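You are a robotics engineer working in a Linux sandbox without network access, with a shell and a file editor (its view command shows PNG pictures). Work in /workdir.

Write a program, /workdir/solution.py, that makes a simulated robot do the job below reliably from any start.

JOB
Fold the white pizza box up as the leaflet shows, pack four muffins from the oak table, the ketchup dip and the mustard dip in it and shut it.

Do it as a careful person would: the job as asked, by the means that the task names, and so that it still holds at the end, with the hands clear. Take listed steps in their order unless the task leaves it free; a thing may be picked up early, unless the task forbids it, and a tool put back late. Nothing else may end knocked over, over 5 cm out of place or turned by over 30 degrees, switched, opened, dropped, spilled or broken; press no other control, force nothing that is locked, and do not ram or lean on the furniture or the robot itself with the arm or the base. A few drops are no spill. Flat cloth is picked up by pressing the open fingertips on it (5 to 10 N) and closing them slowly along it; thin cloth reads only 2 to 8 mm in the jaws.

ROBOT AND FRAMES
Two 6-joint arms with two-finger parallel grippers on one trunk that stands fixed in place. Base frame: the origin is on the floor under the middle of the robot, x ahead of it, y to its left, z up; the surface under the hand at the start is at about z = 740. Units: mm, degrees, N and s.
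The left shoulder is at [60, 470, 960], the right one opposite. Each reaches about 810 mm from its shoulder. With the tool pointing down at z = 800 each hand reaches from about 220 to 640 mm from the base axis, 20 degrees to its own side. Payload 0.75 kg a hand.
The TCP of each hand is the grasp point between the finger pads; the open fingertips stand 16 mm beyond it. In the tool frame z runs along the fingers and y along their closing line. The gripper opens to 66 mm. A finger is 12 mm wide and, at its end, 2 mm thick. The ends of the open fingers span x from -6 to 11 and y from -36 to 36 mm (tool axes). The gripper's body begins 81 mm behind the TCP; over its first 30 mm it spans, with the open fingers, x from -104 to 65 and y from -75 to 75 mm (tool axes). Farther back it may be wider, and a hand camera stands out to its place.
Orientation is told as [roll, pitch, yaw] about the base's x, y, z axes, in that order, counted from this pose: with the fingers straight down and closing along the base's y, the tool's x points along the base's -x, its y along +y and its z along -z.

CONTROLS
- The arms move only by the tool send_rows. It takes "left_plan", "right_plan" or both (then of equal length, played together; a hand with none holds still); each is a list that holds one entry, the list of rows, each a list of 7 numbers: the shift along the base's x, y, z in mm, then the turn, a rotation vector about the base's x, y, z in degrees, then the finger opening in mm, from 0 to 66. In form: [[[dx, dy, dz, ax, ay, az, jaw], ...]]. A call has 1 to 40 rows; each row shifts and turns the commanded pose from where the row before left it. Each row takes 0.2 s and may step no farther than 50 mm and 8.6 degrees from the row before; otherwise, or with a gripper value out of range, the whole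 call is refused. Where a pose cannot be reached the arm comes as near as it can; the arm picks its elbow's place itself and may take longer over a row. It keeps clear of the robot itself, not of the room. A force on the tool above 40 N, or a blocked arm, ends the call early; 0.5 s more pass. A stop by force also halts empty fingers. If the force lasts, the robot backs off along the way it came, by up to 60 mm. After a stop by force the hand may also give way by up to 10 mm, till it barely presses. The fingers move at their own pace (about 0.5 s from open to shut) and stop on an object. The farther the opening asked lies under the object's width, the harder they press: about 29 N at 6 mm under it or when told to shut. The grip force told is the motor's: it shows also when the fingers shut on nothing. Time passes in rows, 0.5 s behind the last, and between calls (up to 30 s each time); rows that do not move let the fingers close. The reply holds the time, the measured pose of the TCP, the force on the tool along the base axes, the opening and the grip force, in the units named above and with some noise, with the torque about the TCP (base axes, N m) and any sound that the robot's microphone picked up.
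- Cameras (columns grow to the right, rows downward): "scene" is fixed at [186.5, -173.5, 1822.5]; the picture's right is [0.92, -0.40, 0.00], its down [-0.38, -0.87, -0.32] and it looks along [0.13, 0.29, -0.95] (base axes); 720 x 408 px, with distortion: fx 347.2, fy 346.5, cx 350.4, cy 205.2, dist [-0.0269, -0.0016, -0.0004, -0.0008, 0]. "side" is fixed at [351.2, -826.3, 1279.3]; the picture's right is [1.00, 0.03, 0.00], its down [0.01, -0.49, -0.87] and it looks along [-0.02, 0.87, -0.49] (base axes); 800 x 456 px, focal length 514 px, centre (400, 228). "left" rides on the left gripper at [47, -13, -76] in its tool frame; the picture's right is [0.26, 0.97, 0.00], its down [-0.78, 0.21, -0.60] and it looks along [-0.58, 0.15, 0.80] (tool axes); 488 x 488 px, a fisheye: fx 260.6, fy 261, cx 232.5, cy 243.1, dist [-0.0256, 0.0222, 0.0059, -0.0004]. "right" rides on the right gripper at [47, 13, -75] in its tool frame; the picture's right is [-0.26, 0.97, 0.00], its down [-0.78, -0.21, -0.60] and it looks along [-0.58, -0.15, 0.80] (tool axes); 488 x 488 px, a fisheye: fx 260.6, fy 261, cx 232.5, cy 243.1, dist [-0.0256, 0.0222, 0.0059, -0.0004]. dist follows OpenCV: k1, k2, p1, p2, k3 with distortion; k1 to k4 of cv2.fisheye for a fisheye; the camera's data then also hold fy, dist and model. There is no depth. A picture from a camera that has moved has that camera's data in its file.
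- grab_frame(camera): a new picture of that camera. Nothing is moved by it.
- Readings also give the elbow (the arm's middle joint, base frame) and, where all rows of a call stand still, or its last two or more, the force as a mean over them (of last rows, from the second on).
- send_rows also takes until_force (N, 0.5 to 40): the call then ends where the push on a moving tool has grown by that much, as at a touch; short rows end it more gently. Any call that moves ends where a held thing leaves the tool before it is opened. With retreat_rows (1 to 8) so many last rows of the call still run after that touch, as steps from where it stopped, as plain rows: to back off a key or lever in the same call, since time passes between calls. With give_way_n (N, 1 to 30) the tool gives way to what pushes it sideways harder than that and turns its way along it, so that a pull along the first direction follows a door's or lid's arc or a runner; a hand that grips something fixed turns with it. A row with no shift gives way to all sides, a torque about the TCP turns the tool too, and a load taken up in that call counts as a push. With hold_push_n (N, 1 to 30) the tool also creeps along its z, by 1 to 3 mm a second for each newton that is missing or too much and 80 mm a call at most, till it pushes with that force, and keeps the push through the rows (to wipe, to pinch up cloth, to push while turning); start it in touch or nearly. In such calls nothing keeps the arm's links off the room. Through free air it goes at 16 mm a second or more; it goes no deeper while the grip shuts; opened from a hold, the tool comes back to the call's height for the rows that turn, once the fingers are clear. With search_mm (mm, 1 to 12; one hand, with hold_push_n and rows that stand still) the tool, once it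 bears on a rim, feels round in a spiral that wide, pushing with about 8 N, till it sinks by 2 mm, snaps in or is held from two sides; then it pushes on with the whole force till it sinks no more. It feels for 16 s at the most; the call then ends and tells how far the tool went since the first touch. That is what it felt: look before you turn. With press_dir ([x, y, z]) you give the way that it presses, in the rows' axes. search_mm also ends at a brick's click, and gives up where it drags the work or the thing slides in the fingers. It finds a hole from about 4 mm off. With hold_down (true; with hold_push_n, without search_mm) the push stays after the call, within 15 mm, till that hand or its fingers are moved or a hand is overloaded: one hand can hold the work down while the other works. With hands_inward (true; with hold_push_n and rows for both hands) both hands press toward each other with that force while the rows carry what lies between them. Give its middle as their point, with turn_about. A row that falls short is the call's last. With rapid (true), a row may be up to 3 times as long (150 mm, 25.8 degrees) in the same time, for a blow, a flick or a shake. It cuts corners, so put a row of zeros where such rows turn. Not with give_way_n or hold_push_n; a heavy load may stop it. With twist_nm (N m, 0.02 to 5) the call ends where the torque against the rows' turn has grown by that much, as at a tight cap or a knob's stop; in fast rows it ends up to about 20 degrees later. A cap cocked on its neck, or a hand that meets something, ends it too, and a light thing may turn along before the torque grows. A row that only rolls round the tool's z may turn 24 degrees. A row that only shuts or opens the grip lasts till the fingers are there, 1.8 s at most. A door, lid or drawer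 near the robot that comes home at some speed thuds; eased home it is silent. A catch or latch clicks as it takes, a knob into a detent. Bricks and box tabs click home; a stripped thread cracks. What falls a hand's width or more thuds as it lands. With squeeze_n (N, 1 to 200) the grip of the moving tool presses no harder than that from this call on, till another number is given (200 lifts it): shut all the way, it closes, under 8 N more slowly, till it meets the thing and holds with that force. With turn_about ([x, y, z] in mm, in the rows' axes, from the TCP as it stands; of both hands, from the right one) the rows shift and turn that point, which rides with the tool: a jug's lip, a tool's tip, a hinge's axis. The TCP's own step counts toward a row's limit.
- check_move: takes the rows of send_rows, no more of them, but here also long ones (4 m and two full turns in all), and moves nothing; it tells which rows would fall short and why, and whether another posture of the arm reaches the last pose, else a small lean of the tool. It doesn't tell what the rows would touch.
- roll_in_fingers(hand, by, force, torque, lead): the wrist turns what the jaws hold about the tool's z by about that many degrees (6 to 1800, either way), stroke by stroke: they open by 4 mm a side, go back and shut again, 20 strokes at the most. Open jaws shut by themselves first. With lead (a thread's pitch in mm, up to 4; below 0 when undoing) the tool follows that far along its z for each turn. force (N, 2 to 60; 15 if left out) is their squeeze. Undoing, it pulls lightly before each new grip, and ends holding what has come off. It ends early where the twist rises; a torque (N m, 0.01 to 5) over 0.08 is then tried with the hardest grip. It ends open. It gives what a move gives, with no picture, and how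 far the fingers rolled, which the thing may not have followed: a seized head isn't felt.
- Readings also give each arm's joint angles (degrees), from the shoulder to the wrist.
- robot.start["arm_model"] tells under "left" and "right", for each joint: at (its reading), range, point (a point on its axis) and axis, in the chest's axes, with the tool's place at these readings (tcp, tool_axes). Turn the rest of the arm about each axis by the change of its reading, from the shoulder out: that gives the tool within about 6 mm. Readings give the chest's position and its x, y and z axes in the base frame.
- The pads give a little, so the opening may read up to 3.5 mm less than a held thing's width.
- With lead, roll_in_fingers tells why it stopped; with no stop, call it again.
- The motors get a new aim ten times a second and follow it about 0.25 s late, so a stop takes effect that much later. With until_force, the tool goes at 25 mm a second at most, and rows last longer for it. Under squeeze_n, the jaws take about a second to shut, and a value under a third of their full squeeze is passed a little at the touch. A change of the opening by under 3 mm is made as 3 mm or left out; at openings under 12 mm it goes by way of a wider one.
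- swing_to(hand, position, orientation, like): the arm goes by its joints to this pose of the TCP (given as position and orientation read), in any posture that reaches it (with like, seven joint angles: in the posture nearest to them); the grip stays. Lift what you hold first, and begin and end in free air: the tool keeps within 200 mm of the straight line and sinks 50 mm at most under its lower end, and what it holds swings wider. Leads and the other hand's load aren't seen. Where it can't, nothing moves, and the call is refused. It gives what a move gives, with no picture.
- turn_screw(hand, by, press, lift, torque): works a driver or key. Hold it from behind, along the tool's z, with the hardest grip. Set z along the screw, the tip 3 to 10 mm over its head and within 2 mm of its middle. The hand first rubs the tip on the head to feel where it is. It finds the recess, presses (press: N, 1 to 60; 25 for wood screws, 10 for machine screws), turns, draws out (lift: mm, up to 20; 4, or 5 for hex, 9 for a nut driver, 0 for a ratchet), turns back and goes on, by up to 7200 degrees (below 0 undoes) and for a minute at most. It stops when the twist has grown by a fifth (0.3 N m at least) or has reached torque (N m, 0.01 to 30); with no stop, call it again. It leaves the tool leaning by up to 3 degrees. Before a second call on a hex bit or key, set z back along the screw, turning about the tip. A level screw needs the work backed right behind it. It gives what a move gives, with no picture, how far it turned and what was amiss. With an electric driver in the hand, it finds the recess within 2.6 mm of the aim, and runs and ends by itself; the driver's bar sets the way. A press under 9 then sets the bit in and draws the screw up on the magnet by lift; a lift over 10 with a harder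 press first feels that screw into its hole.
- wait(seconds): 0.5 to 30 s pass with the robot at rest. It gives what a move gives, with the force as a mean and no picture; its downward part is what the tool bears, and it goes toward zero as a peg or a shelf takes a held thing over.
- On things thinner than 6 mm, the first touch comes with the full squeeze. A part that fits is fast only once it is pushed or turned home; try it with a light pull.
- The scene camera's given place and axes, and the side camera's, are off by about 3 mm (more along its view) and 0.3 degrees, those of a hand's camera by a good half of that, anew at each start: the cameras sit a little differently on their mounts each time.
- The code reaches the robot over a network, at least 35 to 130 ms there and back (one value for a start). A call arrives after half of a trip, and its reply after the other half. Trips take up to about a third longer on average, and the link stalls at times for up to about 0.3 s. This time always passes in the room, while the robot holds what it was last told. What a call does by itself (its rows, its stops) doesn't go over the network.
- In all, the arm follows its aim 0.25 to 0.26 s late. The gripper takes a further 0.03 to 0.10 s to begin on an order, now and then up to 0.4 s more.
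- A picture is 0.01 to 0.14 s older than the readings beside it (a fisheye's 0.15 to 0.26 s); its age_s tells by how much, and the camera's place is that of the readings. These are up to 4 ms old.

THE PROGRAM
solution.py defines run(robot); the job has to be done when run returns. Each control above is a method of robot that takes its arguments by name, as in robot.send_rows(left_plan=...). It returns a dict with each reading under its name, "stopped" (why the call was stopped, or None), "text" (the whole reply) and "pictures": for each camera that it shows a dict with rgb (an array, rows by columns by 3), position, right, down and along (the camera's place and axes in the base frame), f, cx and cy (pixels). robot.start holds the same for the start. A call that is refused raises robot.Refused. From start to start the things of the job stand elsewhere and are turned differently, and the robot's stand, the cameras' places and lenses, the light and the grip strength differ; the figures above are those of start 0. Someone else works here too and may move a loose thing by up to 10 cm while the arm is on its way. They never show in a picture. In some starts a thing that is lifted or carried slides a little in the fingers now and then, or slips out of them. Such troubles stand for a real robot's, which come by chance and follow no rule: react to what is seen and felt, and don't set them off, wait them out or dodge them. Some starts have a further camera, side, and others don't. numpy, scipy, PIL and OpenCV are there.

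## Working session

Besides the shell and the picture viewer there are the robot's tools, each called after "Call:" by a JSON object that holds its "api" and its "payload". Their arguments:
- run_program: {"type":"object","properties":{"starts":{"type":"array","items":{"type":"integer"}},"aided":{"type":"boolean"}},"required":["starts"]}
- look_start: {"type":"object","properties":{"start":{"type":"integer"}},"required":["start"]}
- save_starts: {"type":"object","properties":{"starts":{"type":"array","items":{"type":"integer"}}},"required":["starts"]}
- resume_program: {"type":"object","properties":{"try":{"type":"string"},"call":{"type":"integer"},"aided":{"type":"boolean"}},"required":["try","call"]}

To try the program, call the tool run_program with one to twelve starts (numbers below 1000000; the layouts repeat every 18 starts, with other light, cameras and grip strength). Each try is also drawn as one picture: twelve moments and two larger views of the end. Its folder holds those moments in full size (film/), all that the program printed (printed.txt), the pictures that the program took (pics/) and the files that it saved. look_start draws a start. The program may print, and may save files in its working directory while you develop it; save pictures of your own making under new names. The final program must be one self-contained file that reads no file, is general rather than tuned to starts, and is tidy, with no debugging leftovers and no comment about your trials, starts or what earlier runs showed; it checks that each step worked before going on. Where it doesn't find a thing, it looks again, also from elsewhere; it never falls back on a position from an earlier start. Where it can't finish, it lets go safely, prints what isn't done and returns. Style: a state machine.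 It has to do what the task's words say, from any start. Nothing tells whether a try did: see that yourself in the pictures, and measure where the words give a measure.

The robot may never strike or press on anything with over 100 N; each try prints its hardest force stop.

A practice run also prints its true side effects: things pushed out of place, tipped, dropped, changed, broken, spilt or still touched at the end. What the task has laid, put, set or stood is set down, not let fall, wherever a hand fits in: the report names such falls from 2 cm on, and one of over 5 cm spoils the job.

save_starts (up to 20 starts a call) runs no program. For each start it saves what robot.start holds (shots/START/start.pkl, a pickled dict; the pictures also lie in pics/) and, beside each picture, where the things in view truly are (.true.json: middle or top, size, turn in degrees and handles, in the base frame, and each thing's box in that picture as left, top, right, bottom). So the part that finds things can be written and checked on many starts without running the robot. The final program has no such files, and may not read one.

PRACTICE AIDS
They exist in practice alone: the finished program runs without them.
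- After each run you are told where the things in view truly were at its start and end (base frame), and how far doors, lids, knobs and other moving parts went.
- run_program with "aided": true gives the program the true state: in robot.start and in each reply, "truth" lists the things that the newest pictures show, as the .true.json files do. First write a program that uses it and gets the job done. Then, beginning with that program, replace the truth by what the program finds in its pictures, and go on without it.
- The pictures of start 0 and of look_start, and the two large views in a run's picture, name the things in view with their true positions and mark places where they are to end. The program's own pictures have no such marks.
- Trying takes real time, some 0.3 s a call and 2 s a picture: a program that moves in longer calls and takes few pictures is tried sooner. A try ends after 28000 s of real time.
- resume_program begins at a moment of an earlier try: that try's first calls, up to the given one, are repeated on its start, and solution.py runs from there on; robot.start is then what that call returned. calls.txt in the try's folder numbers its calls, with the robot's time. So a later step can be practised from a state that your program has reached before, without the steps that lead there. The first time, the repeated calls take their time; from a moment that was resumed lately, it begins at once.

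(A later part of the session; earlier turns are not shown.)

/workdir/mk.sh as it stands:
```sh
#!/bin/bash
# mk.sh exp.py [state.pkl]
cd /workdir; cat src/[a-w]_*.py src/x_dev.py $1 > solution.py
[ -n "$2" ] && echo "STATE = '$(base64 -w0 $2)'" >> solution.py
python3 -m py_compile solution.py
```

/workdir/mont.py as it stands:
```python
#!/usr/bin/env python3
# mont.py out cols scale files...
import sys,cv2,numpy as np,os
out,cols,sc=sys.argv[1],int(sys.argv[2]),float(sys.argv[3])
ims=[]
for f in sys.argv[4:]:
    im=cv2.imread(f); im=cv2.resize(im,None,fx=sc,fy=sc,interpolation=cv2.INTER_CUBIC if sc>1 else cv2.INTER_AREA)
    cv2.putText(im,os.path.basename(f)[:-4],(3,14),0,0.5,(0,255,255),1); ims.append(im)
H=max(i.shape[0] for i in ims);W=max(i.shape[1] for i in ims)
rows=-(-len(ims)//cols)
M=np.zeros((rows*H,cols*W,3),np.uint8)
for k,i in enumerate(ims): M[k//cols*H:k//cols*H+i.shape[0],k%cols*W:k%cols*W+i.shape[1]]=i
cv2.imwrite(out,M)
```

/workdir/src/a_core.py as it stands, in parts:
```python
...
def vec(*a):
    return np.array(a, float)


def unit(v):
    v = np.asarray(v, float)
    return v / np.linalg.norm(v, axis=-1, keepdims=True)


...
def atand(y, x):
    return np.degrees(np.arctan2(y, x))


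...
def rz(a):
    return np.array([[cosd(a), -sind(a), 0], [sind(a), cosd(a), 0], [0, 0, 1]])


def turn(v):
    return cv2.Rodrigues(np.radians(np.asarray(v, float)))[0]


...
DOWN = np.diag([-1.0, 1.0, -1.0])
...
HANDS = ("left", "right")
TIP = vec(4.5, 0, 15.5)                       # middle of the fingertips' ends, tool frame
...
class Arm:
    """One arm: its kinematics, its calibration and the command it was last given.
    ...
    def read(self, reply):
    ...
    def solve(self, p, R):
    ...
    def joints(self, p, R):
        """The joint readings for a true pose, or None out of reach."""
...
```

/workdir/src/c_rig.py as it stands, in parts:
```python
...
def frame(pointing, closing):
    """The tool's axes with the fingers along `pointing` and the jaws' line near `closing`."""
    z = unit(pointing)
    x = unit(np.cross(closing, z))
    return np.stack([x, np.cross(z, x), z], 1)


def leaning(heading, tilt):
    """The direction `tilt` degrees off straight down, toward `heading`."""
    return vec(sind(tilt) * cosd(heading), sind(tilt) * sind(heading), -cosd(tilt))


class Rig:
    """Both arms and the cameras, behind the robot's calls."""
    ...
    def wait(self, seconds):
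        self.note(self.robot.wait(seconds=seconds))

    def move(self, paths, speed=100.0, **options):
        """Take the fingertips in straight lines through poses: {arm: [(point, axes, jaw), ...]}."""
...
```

```bash
cd /workdir; cat src/b_blank.py; cat exp.py; ls runs/008_start12 runs/008_start12/pics; cat runs/008_start12/log.txt
```

```text
# --------------------------------------------------------------- the blank

# Box frame: origin in the middle of the bottom's upper face, y toward the front
# wall, z up. The outline runs along the +x half from the front to the lid's flap.
OUTLINE = [(0, 215.9), (33, 215.9), (33, 218.9), (67, 218.9), (67, 215.9), (86.1, 215.9), (88.9, 160.3),
           (88.9, 153.6), (96, 153.6), (136.7, 153.6), (146.8, 133.4), (146.8, 93.6), (148.8, 93.6),
           (148.8, -93.6), (146.8, -93.6), (146.8, -133.4), (136.7, -153.6), (98, -153.6), (93, -157),
           (98, -162.6), (106, -168), (118, -182), (136, -213.6), (136, -310.8), (88, -329.7), (87, -337),
           (82.2, -337), (70.6, -384.8), (0, -384.8)]
SLITS = [((94, 150), (94, 96)), ((93.5, -96), (93.5, -150)), ((33, 90.4), (67, 90.4))]


def edge_samples(segments, step=4.0):
    """Points along both mirror images of the segments, with the outward normals."""
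    points, normals = [], []
    for a, b in np.array(segments, float):
        length = np.linalg.norm(b - a)
        d = (b - a) / length
        for t in np.linspace(2.5, length - 2.5, int(length / step)) if length > 8 else ():
            for s in (1, -1):
                points.append((s * (a + d * t)[0], (a + d * t)[1], 0))
                normals.append((-s * d[1], d[0], 0))
    return np.array(points), np.array(normals)


RIM_P, RIM_N = edge_samples(list(zip(OUTLINE, OUTLINE[1:])))
SLIT_P, SLIT_N = edge_samples(SLITS)
BLANK_P, BLANK_N = np.r_[RIM_P, SLIT_P], np.r_[RIM_N, SLIT_N]
BLANK_SLIT = np.arange(len(BLANK_P)) >= len(RIM_P)


def place(pose, P):
    """Box-frame points in the base frame; pose is (x, y, heading)."""
    return np.asarray(P, float) @ rz(pose[2]).T + vec(pose[0], pose[1], FLOOR)


def paleness(rgb):
    return (rgb[..., 2] + 4) / (rgb[..., 0] + 4)


def find_edges(view, P, N, slit, reach):
    """Search along each point's normal for the card's edge, or for a dark slit.

    Returns which points found one, where in the picture, and the normals there.
    """
    uv = view.project(P)
    along = view.project(P + np.cross(N, (0, 0, 1))) - uv
    normal = unit(along[:, ::-1] * (1, -1) + 1e-9)
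    normal *= np.sign(((view.project(P + N) - uv) * normal).sum(1))[:, None]
    s = np.arange(-reach - 5, reach + 5.01, 0.5)
    rgb, clear = view.sample(uv[:, None] + s[:, None] * normal[:, None])
    blue, pale = rgb[..., 2], paleness(rgb)
    wide = gaussian_filter1d(blue, 2.0, axis=1)

    def at(a, shift):
        return a[:, 10 + shift:len(s) - 10 + shift]

    step = at(blue, -2) - at(blue, 2)
    is_step = at(clear, -6) & at(clear, 6) & (at(pale, -6) > at(pale, 6) + 0.14) & (at(pale, -6) > 0.6)
    dip = np.minimum(at(blue, -10), at(blue, 10)) - at(wide, 0)
    is_dip = at(clear, -10) & at(clear, 10) & (at(pale, -10) > 0.66) & (at(pale, 10) > 0.66)
    slit = slit[:, None]
    score = np.where(slit, dip * is_dip, step * is_step) / (at(blue, -6) + 20)
    peak = np.where(slit, -at(wide, 0), step)
    best, rows = score.argmax(1), np.arange(len(P))
    found = (score[rows, best] > 0.1) & (best > 0) & (best < score.shape[1] - 1)
    best = np.clip(best, 1, score.shape[1] - 2)
    y0, y1, y2 = (peak[rows, best + k] for k in (-1, 0, 1))
    fine = np.clip(0.5 * (y0 - y2) / np.minimum(y0 - 2 * y1 + y2, -1e-3), -1, 1)
    return found, uv + (s[10 + best] + 0.5 * fine)[:, None] * normal, normal


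def robust_step(residual, x, sigma, prior, prior_sigma, rounds=3):
    """Gauss-Newton rounds on pixel residuals with a Cauchy loss and a Gaussian prior."""
    W = np.diag(1 / np.asarray(prior_sigma, float) ** 2)
    for _ in range(rounds):
        e = residual(x)
        J = np.stack([(residual(x + d * 0.01) - e) / 0.01 for d in np.eye(len(x))], 1)
        w = 1 / (sigma ** 2 + e ** 2)
        x = x - np.linalg.solve(J.T @ (w[:, None] * J) + W, J.T @ (w * e) + W @ (x - prior))
    return x


def search_blank(view):
    """Match the flat blank's shape over the whole table. Returns its pose and the match's share."""
    cell = 6.0
    xs, ys = np.arange(-200, 1000, cell), np.arange(-800, 800, cell)
    rgb, seen = view.plan(xs, ys, FLOOR)
    pale, light = paleness(rgb), rgb.max(-1)
    ahead = seen & (xs[:, None] > 220) & (xs[:, None] < 620) & (np.abs(ys) < 450)
    wood = ahead & (pale < np.percentile(pale[ahead], 40))
    card = np.clip((pale - np.median(pale[wood]) - 0.2) / 0.12, -1, 1)
    card *= seen & (light > 0.7 * np.median(light[wood]))
    shape = np.array(OUTLINE + [(-x, y) for x, y in OUTLINE[::-1]])
    best = (-1.0, None)
    for heading in np.arange(-180, 180, 3.0):
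        mask = np.zeros((111, 111), np.uint8)
        corners = (shape + (0, 84)) @ rz(heading)[:2, :2].T / cell + 55
        cv2.fillPoly(mask, [corners[:, ::-1].round().astype(np.int32)], 1)
        ring = cv2.dilate(mask, np.ones((7, 7), np.uint8)) - mask
        edge = mask - cv2.erode(mask, np.ones((7, 7), np.uint8))
        template = (mask / mask.sum() + edge / edge.sum() - ring / ring.sum()).astype(np.float32) / 3
        score = cv2.matchTemplate(card.astype(np.float32), template, cv2.TM_CCORR)
        _, top, _, (j, i) = cv2.minMaxLoc(score)
        if top > best[0]:
            best = (top, vec(*(vec(xs[i + 55], ys[j + 55]) + rz(heading)[:2, :2] @ (0, 84)), heading))
    return best[1], best[0]


def fit_flat(views, pose, use=None, reaches=(8, 5, 3, 2), spread=(30, 30, 10)):
    """Refine the box's pose on the edges of its parts that lie flat. Returns it and the points that fit."""
    use = np.ones(len(BLANK_P), bool) if use is None else use
    P, N, slit = BLANK_P[use], BLANK_N[use], BLANK_SLIT[use]
    guess = pose
    for reach in reaches:
        hits = [find_edges(v, place(pose, P), N @ rz(pose[2]).T, slit, reach) for v in views]

        def residual(x):
            return np.concatenate([((v.project(place(x, P[ok])) - uv[ok]) * n[ok]).sum(1)
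                                   for v, (ok, uv, n) in zip(views, hits)])

        pose = robust_step(residual, pose, max(0.4, reach / 5), guess, spread)
    return pose, int((np.abs(residual(pose)) < 1).sum())


# ------------------------------------------------------------- calibration

FINGER_EDGE = np.array([(-12.7, 2.7, -20), (-0.2, -0.7, 14.4), (9.6, -0.4, 15.0), (15.9, 17.0, -20)]) - TIP


def fit_mount(views):
    """How far the hand's camera sits off its given place, from the outline of the fingertips."""
    arm, shift = views[0].arm, np.zeros(3)
    P, T = [], []
    for side in (1, -1):
        corners = (FINGER_EDGE + (0, views[0].width / 2, 0)) * (1, side, 1)
        for k, ts in enumerate((np.linspace(0.08, 0.92, 12), np.linspace(0.2, 0.8, 6), np.linspace(0.08, 0.92, 12))):
            P += [corners[k] + (corners[k + 1] - corners[k]) * t for t in ts]
            T += [(corners[k + 1] - corners[k]) * side] * len(ts)
    P, T = np.array(P), np.array(T)
    light = np.mean([v.rgb.max(2) for v in views], 0)

    def pixels(points, x):
        return views[0].project(points, arm.mount_R, arm.mount_p + x)

    for reach in (14, 8, 4, 2):
        uv = pixels(P, shift)
        normal = unit((pixels(P + 0.01 * T, shift) - uv)[:, ::-1] * (1, -1))
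        normal *= np.sign((pixels(P[14] * (1, 0, 1), shift) - uv[14]) @ normal[14])
        s = np.arange(-reach - 1, reach + 1.01, 0.25)
        line = uv[:, None] + s[:, None] * normal[:, None]
        profile = map_coordinates(light, [line[..., 1], line[..., 0]], order=1)
        rise = profile[:, 8:] - profile[:, :-8]
        edge, ok = uv + s[4 + rise.argmax(1)][:, None] * normal, rise.max(1) > 15
        shift = robust_step(lambda x: ((pixels(P, x) - edge) * normal).sum(1) * ok,
                            shift, max(0.4, reach / 5), np.zeros(3), [2.0] * 3)
    return shift


def fit_camera(view, pose):
    """Move one hand camera's pose till the blank's edges fit. Returns the points that do."""
    P, N = place(pose, BLANK_P), BLANK_N @ rz(pose[2]).T
    R0, p0, x = view.R, view.p, np.zeros(6)
    for reach in (30, 20, 12, 8, 5, 3):
        ok, uv, n = find_edges(view, P, N, BLANK_SLIT, reach)

        def residual(y):
            return ((view.project(P[ok], turn(y[:3]) @ R0, p0 + y[3:]) - uv[ok]) * n[ok]).sum(1)

        x = robust_step(residual, x, max(0.5, reach / 5), np.zeros(6), [2.5] * 3 + [8] * 3)
        view.R, view.p = turn(x[:3]) @ R0, p0 + x[3:]
    return int((np.abs(residual(x)) < 1).sum())


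def calibrate(arms, views, pose):
    """Fit both arms' errors and the blank's pose to the hands' pictures of the flat blank.

    The views start from their own best camera poses. Returns the pose and each view's share of fitting points.
    """
    mounts = [fit_mount([v for v in views if v.arm is arm]) for arm in arms]
    prior = np.concatenate([np.r_[np.zeros(15), m] for m in mounts] + [pose])
    sigma = np.concatenate([np.r_[CAL_SIGMA[:15], [0.3] * 3] for _ in arms] + [vec(8, 8, 1)])
    x = np.concatenate([np.r_[arm.cal[:15], m] for arm, m in zip(arms, mounts)] + [pose])
    for reach, noise in ((3, 8.0), (6, 2.0), (4, 1.0), (3, 0.6), (2, 0.6)):
        hits = [find_edges(v, place(x[-3:], BLANK_P), BLANK_N @ rz(x[-1]).T, BLANK_SLIT, reach) for v in views]

        def residuals(y):
            cal = {arm: y[18 * k:18 * k + 18] for k, arm in enumerate(arms)}
            return [((v.project(place(y[-3:], BLANK_P[ok]), *v.arm.camera(v.q, cal[v.arm])) - uv[ok]) * n[ok]).sum(1)
                    for v, (ok, uv, n) in zip(views, hits)]

        x = robust_step(lambda y: np.concatenate(residuals(y)), x, noise, prior, sigma / 3)
        for k, arm in enumerate(arms):
            arm.cal = x[18 * k:18 * k + 18]
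        for v in views:
            v.place()
    return x[-3:], [float(np.mean(np.abs(e) < 1.5)) if len(e) else 0.0 for e in residuals(x)]
def run(robot):
    rig, pose = restore(robot); L, R = rig.arms
    B = rz(pose[2]); W = lambda *p: place(pose, p)
    Rh = B @ frame(leaning(50, 30), (-0.77, 0.64, 0))
    rig.move({R: [(W(0, -70, 80), Rh, 0), (W(0, -70, 15), Rh, 0)]}); rep(rig, pose, 'over', R)
    rig.settle(R); rep(rig, pose, 'settled', R)
    for z in (6, 3, 0, -3, -8, -14):
        rig.move({R: [(W(0, -70, z), Rh, 0)]}, speed=30); rep(rig, pose, 'press', R)
    Rl = B @ frame(leaning(-90, 25), (cosd(10), 0, -sind(10)))
    def tip(x, z, y=55, jaw=30): return (W(x, y, z) - Rl[:, 1] * jaw / 2 - Rl[:, 0] * 5, Rl, jaw)
    rig.move({L: [tip(155, 80), tip(155, 10)]}); rep(rig, pose, 'over', L)
    rig.settle(L); rep(rig, pose, 'settled', L)
    for z in (3, 0, -3, -6):
        rig.move({L: [tip(155, z)]}, speed=30); rep(rig, pose, 'down', L)
    for x in (150, 146, 142, 138):
        rig.move({L: [tip(x, -5)]}, speed=30); rep(rig, pose, 'in', L)
    snap(rig, 'left')
    for z in (0, 5, 10, 20):
        rig.move({L: [tip(138 - z * .2, z)]}, speed=30); snap(rig, 'left'); rep(rig, pose, 'up', L)
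    snap(rig, 'side', 'right'); keep(rig, pose)
runs/008_start12:
calls.txt
film
film.png
log.txt
pics
printed.txt
solution.py
state.pkl

runs/008_start12/pics:
065_left.json
065_left.png
067_left.json
067_left.png
070_left.json
070_left.png
072_left.json
072_left.png
074_left.json
074_left.png
075_side.json
075_side.png
076_right.json
076_right.png
over t 72.7   {} [([385.0, 121.0, 741.0], -164.0, 0)]
     right aim [  0. -70.  15.] at [ -9.6 -77.6   6.6] w 0.0 F [-4.6 -4.4  3.2]
settled t 75.6   {} [([385.0, 121.0, 741.0], -164.0, 0)]
     right aim [  0. -70.  15.] at [ -1.9 -71.3  11.3] w 0.0 F [12.2  8.8 -7.1]
press t 76.5   {} [([385.0, 121.0, 741.0], -164.0, 0)]
     right aim [  0. -70.   6.] at [ -2.7 -70.    5.2] w 0.0 F [-5.8 -4.7  3.1]
press t 77.3   {} [([385.0, 121.0, 741.0], -164.0, 0)]
     right aim [ -0. -70.   3.] at [ -3.  -69.7   3.2] w 0.0 F [-6.2 -5.2  4. ]
press t 78.1   {} [([385.0, 121.0, 741.0], -164.0, 0)]
     right aim [  0. -70.   0.] at [ -0.5 -67.7   3.1] w 0.0 F [-1.7 -1.7  4.9]
press t 78.8   {} [([385.0, 121.0, 741.0], -164.0, 0)]
     right aim [ -0. -70.  -3.] at [ -0.3 -67.6   3. ] w 0.0 F [-8.6 -5.7  8.1]
press t 79.6   {} [([386.0, 123.0, 741.0], -164.0, 0)]
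     right aim [  0. -70.  -8.] at [  1.  -66.8   2.8] w 0.0 F [-9.3 -7.3 11.5]
press t 80.4   {} [([388.0, 126.0, 741.0], -164.0, 0)]
     right aim [ -0. -70. -14.] at [  3.9 -64.5   2.8] w 0.0 F [-12.1 -10.2  15.5]
over t 85.2   {} [([389.0, 126.0, 741.0], -164.0, 0)]
     left aim [140.4  49.5  12.6] at [135.7  53.5   7.6] w 28.8 F [ 2.9 -1.5  3. ]
settled t 88.0   {} [([389.0, 127.0, 741.0], -164.0, 0)]
     left aim [140.4  49.5  12.6] at [141.8  48.1  14. ] w 28.8 F [ 0.5 -0.6 -5.1]
down t 89.0   {} [([389.0, 127.0, 741.0], -164.0, 0)]
     left aim [140.4  49.5   5.6] at [141.7  47.    8.8] w 28.8 F [-5.5  3.6  3.5]
down t 89.8   {} [([389.0, 127.0, 741.0], -164.0, 0)]
     left aim [140.4  49.5   2.6] at [141.3  47.1   5. ] w 28.8 F [-5.6  5.7  3.5]
down t 90.5   {} [([389.0, 127.0, 741.0], -164.0, 0)]
     left aim [140.4  49.5  -0.4] at [141.7  46.6   3.8] w 28.8 F [-3.7  3.5  3.4]
down t 91.3   {} [([389.0, 127.0, 741.0], -164.0, 0)]
     left aim [140.4  49.5  -3.4] at [141.7  46.    2.8] w 29.2 F [-5.7  6.1  6.4]
in t 92.1   {} [([389.0, 127.0, 741.0], -164.0, 0)]
     left aim [135.4  49.5  -2.4] at [139.2  47.7   3.2] w 29.2 F [11.3 -6.7 -5.2]
in t 92.8   {} [([389.0, 127.0, 741.0], -164.0, 0)]
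     left aim [131.4  49.5  -2.4] at [138.6  49.8   3.5] w 29.6 F [12.9 -6.6 -5.7]
in t 93.6   {} [([387.0, 127.0, 741.0], -163.0, 0)]
     left aim [127.4  49.5  -2.4] at [136.6  50.    3.5] w 30.0 F [13.3 -6.7 -4.9]
in t 94.4   {} [([386.0, 128.0, 741.0], -162.0, 0)]
     left aim [123.4  49.5  -2.4] at [131.   49.2   3.9] w 29.2 F [10.2 -4.1 -2.9]
up t 95.2   {} [([386.0, 128.0, 741.0], -162.0, 0)]
     left aim [123.4  49.5   2.6] at [123.4  48.3   5.3] w 28.8 F [ 8.1 -7.6 -7.8]
up t 96.0   {} [([386.0, 128.0, 741.0], -162.0, 0)]
     left aim [122.4  49.5   7.6] at [122.9  48.6  10.2] w 28.8 F [ 8.1 -6.4 -7.5]
up t 96.9   {} [([386.0, 128.0, 741.0], -162.0, 0)]
     left aim [121.4  49.5  12.6] at [121.7  48.5  15. ] w 28.8 F [ 7.3 -7.7 -5.7]
up t 97.9   {} [([386.0, 128.0, 741.0], -162.0, 0)]
     left aim [119.4  49.5  22.6] at [120.7  48.8  24.3] w 28.8 F [ 8.3 -6.7 -7.2]
```

```bash
cd /workdir; python3 mont.py tmp/m.png 3 1 runs/008_start12/pics/065_left.png runs/008_start12/pics/067_left.png runs/008_start12/pics/074_left.png; ls start0/pics; cat start0/pics/000_scene.json | head -50
```

```text
000_left.json
000_left.png
000_right.json
000_right.png
000_scene.json
000_scene.png
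000_side.json
000_side.png
{"position": [186.5, -173.5, 1822.5], "right": [0.9151, -0.4032, 0.0], "down": [-0.382, -0.8668, -0.3206], "along": [0.1293, 0.2934, -0.9472], "f": 347.2, "cx": 350.4, "cy": 205.2, "fy": 346.5, "dist": [-0.0269, -0.0016, -0.0004, -0.0008, 0], "model": "radial", "age_s": 0.124}
```

View /workdir/tmp/m.png

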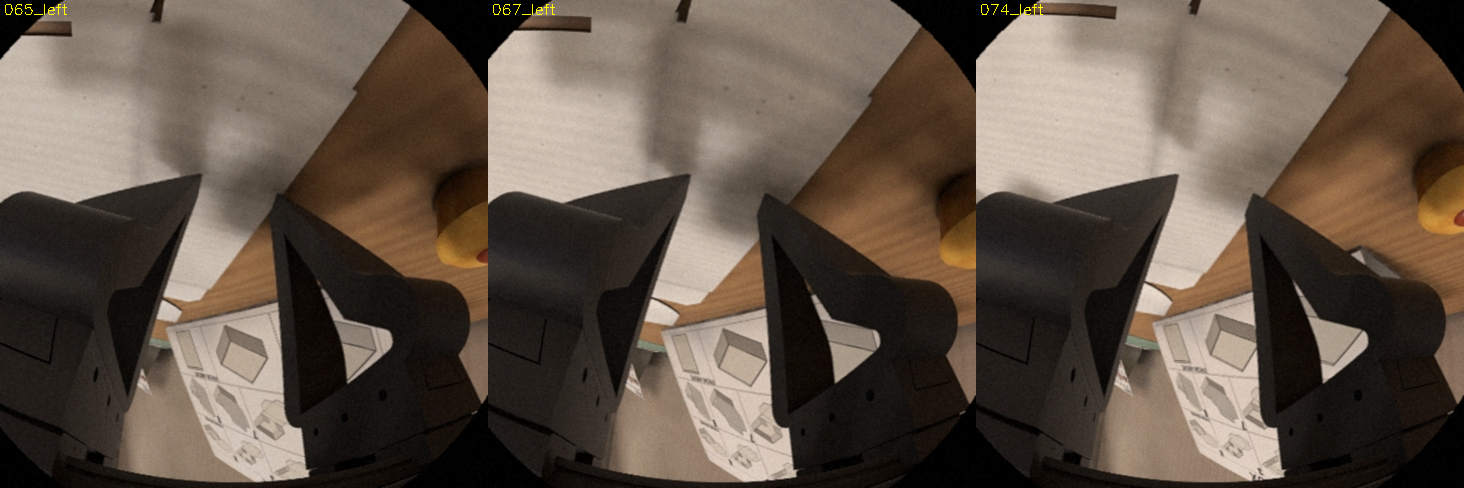

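View /workdir/runs/008_start12/pics/075_side.png

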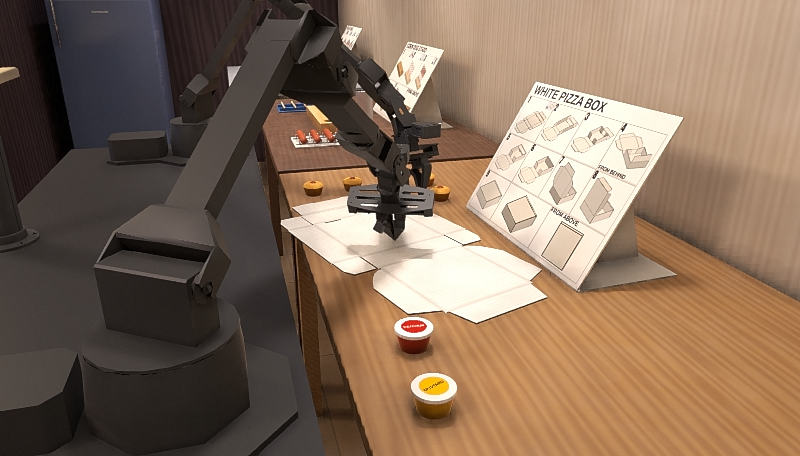

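View /workdir/start0/pics/000_side.png

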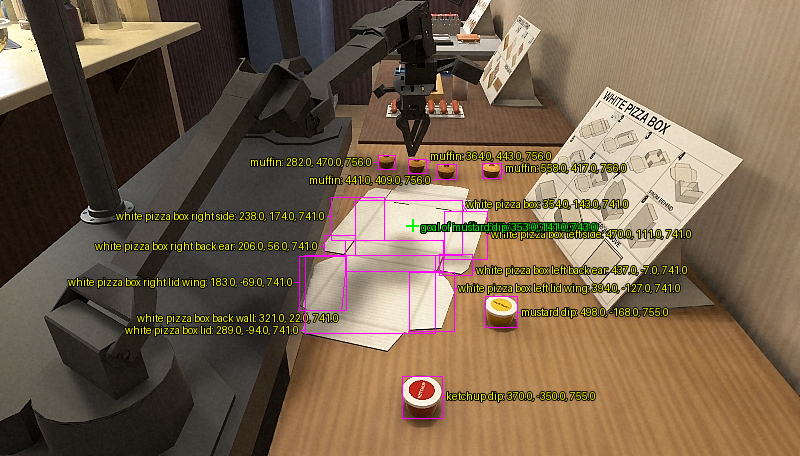

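```bash
cd /workdir; cat > exp.py <<'EOF'
def run(robot):
    rig = Rig(robot); L, R = rig.arms
    rng = np.random.default_rng(1)
    data = []
    def rec(kind):
        data.append((kind, rig.reply['time_s'], rig.reply['stopped'], [(a.cmd, a.q.copy(), a.aim.copy(), a.slack.copy(), a.force.copy(), a.read_p, a.read_R) for a in rig.arms]))
    rig.wait(0.5); rec('start')
    rig.wait(3); rec('wait')
    park = {a: (vec(300, -430 * a.sign, 930), DOWN, 66) for a in rig.arms}
    rig.move({a: [park[a]] for a in rig.arms}, speed=200); rec('big')
    for k in range(22):
        goal = {}
        for a in rig.arms:
            while True:
                p = vec(rng.uniform(270, 440), -a.sign * rng.uniform(130, 400), rng.uniform(810, 860))
                hd = atand(*(p - a.shoulder)[[1, 0]])
                Rr = frame(leaning(hd + rng.uniform(-60, 60), rng.uniform(0, 35)), rz(hd + rng.uniform(-80, 80)) @ (0, 1, 0))
                if a.joints(p, Rr) is not None and a.joints(p + 25 * unit(p - a.shoulder), Rr) is not None: break
            goal[a] = (p, Rr, 30)
        rig.move({a: [goal[a]] for a in rig.arms}, speed=150); rec('big')
        if k % 4 == 0: rig.wait(3); rec('wait')
        for j in range(5):
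            d = rng.normal(size=3); d *= [1, 3, 10][(k + j) % 3] / np.linalg.norm(d)
            for a in rig.arms: goal[a] = (goal[a][0] + d, goal[a][1], 30)
            rig.move({a: [goal[a]] for a in rig.arms}, speed=40); rec('small')
    pickle.dump(data, open('data.pkl', 'wb'))
EOF
./mk.sh exp.py
```

```text
(no output)
```

Call:
{"api": "run_program", "payload": {"starts": [12,3], "aided": true}}

```text
start 12: the program ran to its end; ended at 196 s after 141 calls; force stops 0; side effects: none; picture: runs/009_start12/film.png
truly, at the start (base frame, mm): white pizza box middle [385.0, 121.0, 741.0], turned -164.0 degrees; muffin middle [571.0, 278.0, 756.0], turned 50.0 degrees; white pizza box inside top [385.0, 119.0, 743.0], turned -164.0 degrees; muffin middle [573.0, 392.0, 756.0], turned 145.0 degrees; muffin middle [393.0, 402.0, 756.0], turned 9.0 degrees; muffin middle [299.0, 394.0, 756.0], turned -26.0 degrees; ketchup dip middle [334.0, -292.0, 755.0], turned -6.0 degrees; mustard dip middle [317.0, -419.0, 755.0], turned 23.0 degrees; white pizza box left front ear middle [466.0, 272.0, 741.0], turned to -0.0 degrees (shut 90.0, open 0.0); white pizza box inner wall middle [333.0, 302.0, 741.0], turned to -0.0 degrees (shut 90.0, open 0.0); white pizza box wall top middle [341.0, 272.0, 741.0], turned to -0.0 degrees (shut 90.0, open 0.0); white pizza box right back ear middle [304.0, -30.0, 741.0], turned to 0.0 degrees (shut 90.0, open 0.0); white pizza box front wall middle [350.0, 241.0, 741.0], turned to -0.0 degrees (shut 90.0, open 0.0); white pizza box right side middle [270.0, 87.0, 741.0], turned to 0.0 degrees (shut 90.0, open 0.0); white pizza box back wall middle [420.0, 0.0, 741.0], turned to -0.0 degrees (shut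 90.0, open 0.0); white pizza box right lid wing middle [349.0, -149.0, 741.0], turned to 0.0 degrees (shut 90.0, open 0.0)
truly, at the end (base frame, mm): white pizza box middle [385.0, 121.0, 741.0], turned -164.0 degrees; muffin middle [571.0, 278.0, 756.0], turned 50.0 degrees; white pizza box inside top [385.0, 119.0, 743.0], turned -164.0 degrees; muffin middle [573.0, 392.0, 756.0], turned 145.0 degrees; muffin middle [393.0, 402.0, 756.0], turned 9.0 degrees; muffin middle [299.0, 394.0, 756.0], turned -26.0 degrees; ketchup dip middle [334.0, -292.0, 755.0], turned -6.0 degrees; mustard dip middle [317.0, -419.0, 755.0], turned 23.0 degrees; white pizza box left front ear middle [466.0, 272.0, 741.0], turned to -0.0 degrees (shut 90.0, open 0.0); white pizza box front wall middle [350.0, 241.0, 741.0], turned to -0.0 degrees (shut 90.0, open 0.0); white pizza box wall top middle [341.0, 272.0, 741.0], turned to -0.0 degrees (shut 90.0, open 0.0); white pizza box inner wall middle [333.0, 302.0, 741.0], turned to -0.0 degrees (shut 90.0, open 0.0); white pizza box left side middle [500.0, 154.0, 741.0], turned to 0.0 degrees (shut 90.0, open 0.0); white pizza box lid flap middle [485.0, -226.0, 741.0], turned to 0.0 degrees (shut 90.0, open 0.0); white pizza box right lid wing middle [349.0, -149.0, 741.0], turned to 0.0 degrees (shut 90.0, open 0.0); white pizza box right front ear middle [236.0, 205.0, 741.0], turned to -0.0 degrees (shut 90.0, open 0.0)
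truly, parts that move: white pizza box left front ear turns from 90 (shut) to 0 (open) degrees: -0 at the start, -0 to -0 on the way, -0 at the end; white pizza box inner wall turns from 90 (shut) to 0 (open) degrees: -0 at the start, -0 to -0 on the way, -0 at the end; white pizza box wall top turns from 90 (shut) to 0 (open) degrees: -0 at the start, -0 to -0 on the way, -0 at the end; white pizza box right back ear turns from 90 (shut) to 0 (open) degrees: 0 at the start, 0 to 0 on the way, 0 at the end; white pizza box front wall turns from 90 (shut) to 0 (open) degrees: -0 at the start, -0 to -0 on the way, -0 at the end; white pizza box right side turns from 90 (shut) to 0 (open) degrees: 0 at the start, 0 to 0 on the way, 0 at the end; white pizza box back wall turns from 90 (shut) to 0 (open) degrees: -0 at the start, -0 to -0 on the way, -0 at the end; white pizza box right lid wing turns from 90 (shut) to 0 (open) degrees: 0 at the start, 0 to 0 on the way, 0 at the end

start 3: the program ran to its end; ended at 205 s after 141 calls; force stops 0; side effects: none; picture: runs/009_start3/film.png
truly, at the start (base frame, mm): white pizza box middle [397.0, -93.0, 741.0], turned 168.0 degrees; muffin middle [253.0, 158.0, 756.0], turned -21.0 degrees; white pizza box inside top [397.0, -94.0, 743.0], turned 168.0 degrees; muffin middle [251.0, 236.0, 756.0], turned -14.0 degrees; muffin middle [428.0, 232.0, 756.0], turned 82.0 degrees; muffin middle [563.0, 242.0, 756.0], turned 133.0 degrees; ketchup dip middle [576.0, -496.0, 755.0], turned 85.0 degrees; mustard dip middle [487.0, -502.0, 755.0], turned -18.0 degrees; white pizza box right front ear middle [305.0, 52.0, 741.0], turned to -0.0 degrees (shut 90.0, open 0.0); white pizza box inner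 wall middle [436.0, 92.0, 741.0], turned to -0.0 degrees (shut 90.0, open 0.0); white pizza box back wall middle [372.0, -215.0, 741.0], turned to -0.0 degrees (shut 90.0, open 0.0); white pizza box wall top middle [429.0, 61.0, 741.0], turned to -0.0 degrees (shut 90.0, open 0.0); white pizza box front wall middle [423.0, 30.0, 741.0], turned to -0.0 degrees (shut 90.0, open 0.0); white pizza box right back ear middle [255.0, -189.0, 741.0], turned to 0.0 degrees (shut 90.0, open 0.0); white pizza box left back ear middle [490.0, -237.0, 741.0], turned to 0.0 degrees (shut 90.0, open 0.0); white pizza box lid middle [348.0, -333.0, 741.0], turned to 0.0 degrees (shut 90.0, open 0.0)
truly, at the end (base frame, mm): white pizza box middle [397.0, -93.0, 741.0], turned 168.0 degrees; muffin middle [253.0, 158.0, 756.0], turned -21.0 degrees; white pizza box inside top [397.0, -94.0, 743.0], turned 168.0 degrees; muffin middle [251.0, 236.0, 756.0], turned -14.0 degrees; muffin middle [428.0, 232.0, 756.0], turned 82.0 degrees; muffin middle [563.0, 242.0, 756.0], turned 133.0 degrees; ketchup dip middle [576.0, -496.0, 755.0], turned 85.0 degrees; mustard dip middle [487.0, -502.0, 755.0], turned -18.0 degrees; white pizza box lid middle [348.0, -333.0, 741.0], turned to 0.0 degrees (shut 90.0, open 0.0); white pizza box left lid wing middle [454.0, -359.0, 741.0], turned to 0.0 degrees (shut 90.0, open 0.0); white pizza box right lid wing middle [240.0, -314.0, 741.0], turned to 0.0 degrees (shut 90.0, open 0.0); white pizza box lid flap middle [324.0, -446.0, 741.0], turned to 0.0 degrees (shut 90.0, open 0.0); white pizza box back wall middle [372.0, -215.0, 741.0], turned to -0.0 degrees (shut 90.0, open 0.0); white pizza box inner wall middle [436.0, 92.0, 741.0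], turned to -0.0 degrees (shut 90.0, open 0.0); white pizza box left back ear middle [490.0, -237.0, 741.0], turned to 0.0 degrees (shut 90.0, open 0.0); white pizza box right back ear middle [255.0, -189.0, 741.0], turned to 0.0 degrees (shut 90.0, open 0.0)
truly, parts that move: white pizza box right front ear turns from 90 (shut) to 0 (open) degrees: -0 at the start, -0 to -0 on the way, -0 at the end; white pizza box inner wall turns from 90 (shut) to 0 (open) degrees: -0 at the start, -0 to -0 on the way, -0 at the end; white pizza box back wall turns from 90 (shut) to 0 (open) degrees: -0 at the start, -0 to -0 on the way, -0 at the end; white pizza box wall top turns from 90 (shut) to 0 (open) degrees: -0 at the start, -0 to -0 on the way, -0 at the end; white pizza box front wall turns from 90 (shut) to 0 (open) degrees: -0 at the start, -0 to -0 on the way, -0 at the end; white pizza box right back ear turns from 90 (shut) to 0 (open) degrees: 0 at the start, 0 to 0 on the way, 0 at the end; white pizza box left back ear turns from 90 (shut) to 0 (open) degrees: 0 at the start, 0 to 0 on the way, 0 at the end; white pizza box lid turns from 90 (shut) to 0 (open) degrees: 0 at the start, 0 to 0 on the way, 0 at the end
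```

```bash
cd /workdir; cat > fit5.py <<'EOF'
import pickle, sys
exec(open('src/a_core.py').read())
np.set_printoptions(precision=2, suppress=True, linewidth=200)
for run in ('009_start12','009_start3'):
    data=pickle.load(open(f'runs/{run}/data.pkl','rb'))
    for k,name in enumerate(HANDS):
        a=Arm.__new__(Arm); a.sign=-1 if k==0 else 1; a.shoulder=vec(60,-470*a.sign,960); a.cal=np.zeros(18)
        kinds=np.array([d[0] for d in data]); D=[d[3][k] for d in data]
        q=np.array([d[1] for d in D]); sl=np.array([d[3] for d in D])
        print(run,name,'start move',q[1]-q[0],'waits',np.abs([q[i]-q[i-1] for i in range(2,len(q)) if kinds[i]=='wait']).max(0))
        moved=np.r_[np.zeros((1,6)),np.diff(q,axis=0)]
        def qc(x): return np.array([a.solve(d[0][0]-d[0][1]@TIP+x[:3]+turn(x[3:6])@d[0][1]@TIP,turn(x[3:6])@d[0][1]) for d in D])
        use=(np.abs(moved)>0.1)&(np.sign(moved)==sl)&(np.abs(sl)==1); use[:2]=False
        def res(x): return ((qc(x)-q-x[6:12]*sl-x[12:18])*use)
        def r2(x): return np.r_[res(x).ravel(), x[12:18]*0.3]
        x=least_squares(r2,np.zeros(18),loss='soft_l1',f_scale=.2).x
        r=res(x)
        print('  off',x[:6],'band',x[6:12],'bias',x[12:18]); 
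        for kk in ('big','small'):
            m=use&(kinds==kk)[:,None]; print('  ',kk,'rms',np.sqrt((r**2*m).sum(0)/m.sum(0)),'mean signed',(r*sl*m).sum(0)/m.sum(0))
        if run.endswith('12') and k==0:
            e=qc(x)-q
            for i in range(40): print(kinds[i][:3], q[i,1:3], 'moved',moved[i,:5],'cmd-q',e[i,:5],'sl',sl[i,:5])
EOF
python3 fit5.py
```

```text
009_start12 left start move [ 0.02 -0.01  0.03  0.   -0.02  0.02] waits [0.24 0.2  0.44 0.17 0.15 0.19]
  off [-2.29 -1.44  5.19  0.13 -0.63 -2.73] band [ 0.07  1.02  0.53  0.48  0.01 -0.22] bias [ 0.56 -0.84 -0.16 -0.99 -0.1  -1.48]
   big rms [0.46 0.33 0.53 1.11 0.82 1.37] mean signed [-0.12 -0.01  0.26  0.47  0.26  0.02]
   small rms [0.52 0.29 0.5  1.14 0.97 1.35] mean signed [ 0.05  0.05 -0.04 -0.29  0.04  0.11]
sta [ 3.01 89.99] moved [0. 0. 0. 0. 0.] cmd-q [ 0.46 -0.78 -0.02 -0.21  0.2 ] sl [0. 0. 0. 0. 0.]
wai [ 3.   90.03] moved [ 0.02 -0.01  0.03  0.   -0.02] cmd-q [ 0.45 -0.77 -0.05 -0.21  0.22] sl [0. 0. 0. 0. 0.]
big [-17.33 130.01] moved [ -5.89 -20.33  39.98   0.21 -21.12] cmd-q [ 0.58 -1.58  0.34 -0.27  0.26] sl [-1.   -1.    1.    0.09 -1.  ]
big [  5.74 133.12] moved [ 13.    23.07   3.11 -15.07 -29.76] cmd-q [ 0.96 -0.19 -0.54 -1.32  0.2 ] sl [ 1.  1. -1. -1. -1.]
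wai [  5.88 132.91] moved [ 0.14  0.14 -0.2  -0.16 -0.15] cmd-q [ 0.82 -0.33 -0.34 -1.15  0.35] sl [ 1.  1. -1. -1. -1.]
sma [  5.87 132.95] moved [ 0.2  -0.02  0.04 -0.38 -0.06] cmd-q [ 0.74 -0.45  0.32 -0.87  0.29] sl [ 1.    0.91  0.15 -1.   -1.  ]
sma [  6.21 132.71] moved [-0.43  0.34 -0.24  0.21  0.01] cmd-q [ 0.62 -0.11 -0.39 -1.07  0.08] sl [-0.56  1.   -1.   -1.   -1.  ]
sma [  4.46 134.07] moved [ 1.05 -1.75  1.36 -0.1  -0.01] cmd-q [ 1.16 -1.88  0.66 -1.17 -0.04] sl [ 1. -1.  1. -1. -1.]
sma [  4.09 134.33] moved [-0.03 -0.37  0.26  0.04  0.1 ] cmd-q [ 0.9  -1.69  0.46 -1.08  0.12] sl [ 0.13 -1.    1.   -0.68 -0.51]
sma [  3.89 134.71] moved [ 0.6  -0.2   0.38 -0.12  0.04] cmd-q [ 0.98 -1.7   0.41 -1.15 -0.03] sl [ 1.   -1.    1.   -1.   -0.74]
big [ 14.  109.7] moved [ 25.22  10.11 -25.01  15.13  16.34] cmd-q [ 0.87  0.23 -0.98 -0.09  0.67] sl [ 1.  1. -1.  1.  1.]
sma [ 14.37 109.74] moved [ 0.02  0.37  0.03  0.02 -0.94] cmd-q [ 0.7   0.16 -0.22 -0.11  0.4 ] sl [ 0.52  1.    0.29  1.   -1.  ]
sma [ 14.46 111.55] moved [ 0.59  0.08  1.82  0.01 -2.02] cmd-q [ 0.94  0.4  -0.35 -0.36  0.74] sl [ 1.    1.    1.    0.53 -1.  ]
sma [ 14.46 111.64] moved [ 0.18 -0.    0.09  0.03  0.01] cmd-q [ 0.74 -1.18 -0.26 -0.32  0.71] sl [ 1.   -0.18  1.    0.52 -1.  ]
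sma [ 13.47 111.84] moved [ 0.   -0.98  0.2   0.08  0.66] cmd-q [ 0.73 -1.72 -0.16 -0.37  0.85] sl [ 1.   -1.    1.    0.53  0.54]
sma [ 13.91 110.25] moved [ 0.33  0.44 -1.59 -0.01  1.47] cmd-q [ 0.8   0.72 -1.63 -0.51  1.23] sl [ 1.    1.   -1.    0.34  1.  ]
big [ 10.42 123.48] moved [ 15.87  -3.49  13.23 -44.6  -15.5 ] cmd-q [ 0.5   0.04  0.19 -0.27 -0.15] sl [ 1.  1.  1. -1. -1.]
sma [  8.1  123.64] moved [ 0.46 -2.32  0.16  2.25  1.94] cmd-q [ 0.64 -1.8   0.46 -0.67 -0.16] sl [ 1. -1.  1.  1.  1.]
sma [  8.06 123.74] moved [ 0.09 -0.03  0.1   0.05  0.07] cmd-q [ 0.67 -1.91  0.42 -0.64 -0.1 ] sl [ 1. -1.  1.  1.  1.]
sma [  7.95 122.99] moved [ 0.48 -0.11 -0.74  0.38  0.78] cmd-q [ 0.44 -1.8  -0.23 -0.56 -0.42] sl [ 1. -1. -1.  1.  1.]
sma [  7.39 125.04] moved [-1.3  -0.57  2.05 -1.44 -2.17] cmd-q [ 0.32 -1.9   0.43 -0.68 -0.32] sl [-1. -1.  1. -1. -1.]
sma [  7.39 125.2 ] moved [-0.04  0.    0.16 -0.26 -0.06] cmd-q [ 0.71 -1.91  0.36 -0.5  -0.17] sl [ 0.07 -1.    1.   -1.   -0.83]
big [  2.99 134.6 ] moved [-36.9   -4.4    9.4   40.7    4.57] cmd-q [ 0.04  0.13 -0.42  0.67  0.04] sl [-1.   1.  -0.3  1.   1. ]
sma [  3.01 134.17] moved [-0.13  0.02 -0.43  0.15  0.11] cmd-q [ 0.24 -1.24 -0.27  0.6   0.16] sl [-0.66 -0.01 -0.72  1.    1.  ]
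sma [  1.88 134.82] moved [ 0.28 -1.13  0.65  0.12 -0.31] cmd-q [ 0.59 -1.7   0.35  0.45  0.1 ] sl [ 1.   -1.    1.    0.87  0.17]
sma [  0.99 136.88] moved [ 0.74 -0.9   2.06 -0.42 -1.54] cmd-q [ 0.38 -1.49  0.33  0.63 -0.11] sl [ 1.  -1.   1.   0.3 -1. ]
sma [  0.92 136.93] moved [-0.05 -0.06  0.05  0.05  0.15] cmd-q [ 0.28 -1.34 -0.47  0.63  0.31] sl [ 0.6  -0.94 -0.24  0.38  0.18]
sma [  2.06 136.74] moved [-0.58  1.13 -0.19  0.44 -0.52] cmd-q [ 0.23  0.39 -0.81  0.11  0.07] sl [-1.   1.  -1.   0.4 -1. ]
big [28.47 94.83] moved [  3.54  26.42 -41.91  11.84  12.95] cmd-q [ 0.31  0.65 -1.85  0.05  1.23] sl [ 1.  1. -1.  1.  1.]
wai [28.67 94.39] moved [ 0.06  0.2  -0.44  0.17  0.12] cmd-q [ 0.25  0.45 -1.41 -0.12  1.11] sl [ 1.  1. -1.  1.  1.]
sma [28.96 94.35] moved [-0.27  0.29 -0.04 -0.09 -0.38] cmd-q [-0.1   0.3  -0.59  0.04  0.48] sl [-0.85  1.    0.25  1.   -0.98]
sma [27.34 95.87] moved [ 0.37 -1.62  1.52 -0.13 -0.06] cmd-q [ 0.12 -2.23 -0.32  0.09  1.26] sl [ 1.   -1.    1.    0.63  0.32]
sma [27.19 96.01] moved [ 0.04 -0.15  0.14 -0.03  0.15] cmd-q [ 0.2  -2.13 -0.46  0.07  1.18] sl [ 1.   -1.    1.    0.52  0.47]
sma [27.21 96.08] moved [ 0.35  0.02  0.06 -0.02 -0.12] cmd-q [ 0.17 -2.25 -0.12  0.12  0.45] sl [ 1.   -1.    1.    0.55 -1.  ]
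sma [28.19 93.81] moved [ 0.08  0.98 -2.27 -0.33  1.42] cmd-q [ 0.22  0.26 -1.48 -0.23  1.32] sl [ 1.    1.   -1.   -0.83  1.  ]
big [  6.59 122.53] moved [ -0.41 -21.6   28.72 -20.17 -17.13] cmd-q [ 0.65 -2.37  1.06 -2.13 -1.29] sl [ 0.85 -1.    1.   -1.   -1.  ]
sma [  4.5  123.96] moved [-0.95 -2.09  1.43  0.33  0.46] cmd-q [ 0.53 -2.12  0.88 -1.45 -0.6 ] sl [-1. -1.  1.  1.  1.]
sma [  4.43 124.06] moved [-0.07 -0.08  0.1   0.02 -0.04] cmd-q [ 0.59 -2.14  1.   -1.55 -0.98] sl [-1.   -1.    1.    0.76  0.15]
sma [  4.39 124.11] moved [ 0.14 -0.04  0.05 -0.07  0.02] cmd-q [ 1.31 -2.14  1.2  -2.23 -1.4 ] sl [ 1.   -1.    1.   -1.   -0.61]
sma [  6.37 122.18] moved [ 0.38  1.98 -1.93  0.04  0.66] cmd-q [ 1.07 -0.23  0.07 -1.91 -0.79] sl [ 1.    1.   -1.    0.32  1.  ]
009_start12 right start move [ 0.    0.06 -0.17  0.    0.11  0.  ] waits [0.17 0.24 0.45 0.51 0.35 0.36]
  off [ 3.2  -0.87 22.21  1.19 -1.11  1.05] band [0.18 0.9  0.32 0.13 0.29 0.12] bias [ 0.11 -2.21 -0.98 -1.44  1.1   0.2 ]
   big rms [0.42 0.5  0.57 1.06 0.99 1.16] mean signed [ 0.08 -0.05 -0.02  0.36 -0.05  0.18]
   small rms [0.45 0.33 0.54 1.13 0.95 1.21] mean signed [ 0.02  0.01  0.09  0.22 -0.    0.01]
009_start3 left start move [-0.   -0.05  0.15 -0.   -0.1  -0.  ] waits [0.22 0.25 0.52 0.72 0.35 0.56]
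  off [-0.99  2.5   7.    0.56 -0.47 -2.62] band [ 0.11  1.02  0.7   0.36  0.16 -0.04] bias [ 0.21 -0.74  0.08 -1.95 -0.53 -1.12]
   big rms [0.51 0.51 0.79 0.88 1.36 1.12] mean signed [-0.17 -0.06  0.16  0.33  0.39  0.06]
   small rms [0.44 0.48 0.82 0.88 1.35 1.17] mean signed [ 0.1  -0.03 -0.19 -0.16 -0.07  0.08]
009_start3 right start move [-0.   -0.03  0.07 -0.   -0.05 -0.  ] waits [0.18 0.31 0.42 0.67 0.13 0.68]
  off [ 3.61 -0.73 19.33  0.63 -1.56  0.69] band [0.16 0.95 0.3  0.21 0.29 0.13] bias [ 0.07 -2.53 -0.69 -1.66  1.25  0.59]
   big rms [0.41 0.35 0.42 1.05 0.59 1.18] mean signed [ 0.15  0.01 -0.08  0.4  -0.04  0.01]
   small rms [0.41 0.22 0.34 0.89 0.65 1.11] mean signed [-0.02 -0.01  0.02  0.07  0.01  0.02]
```

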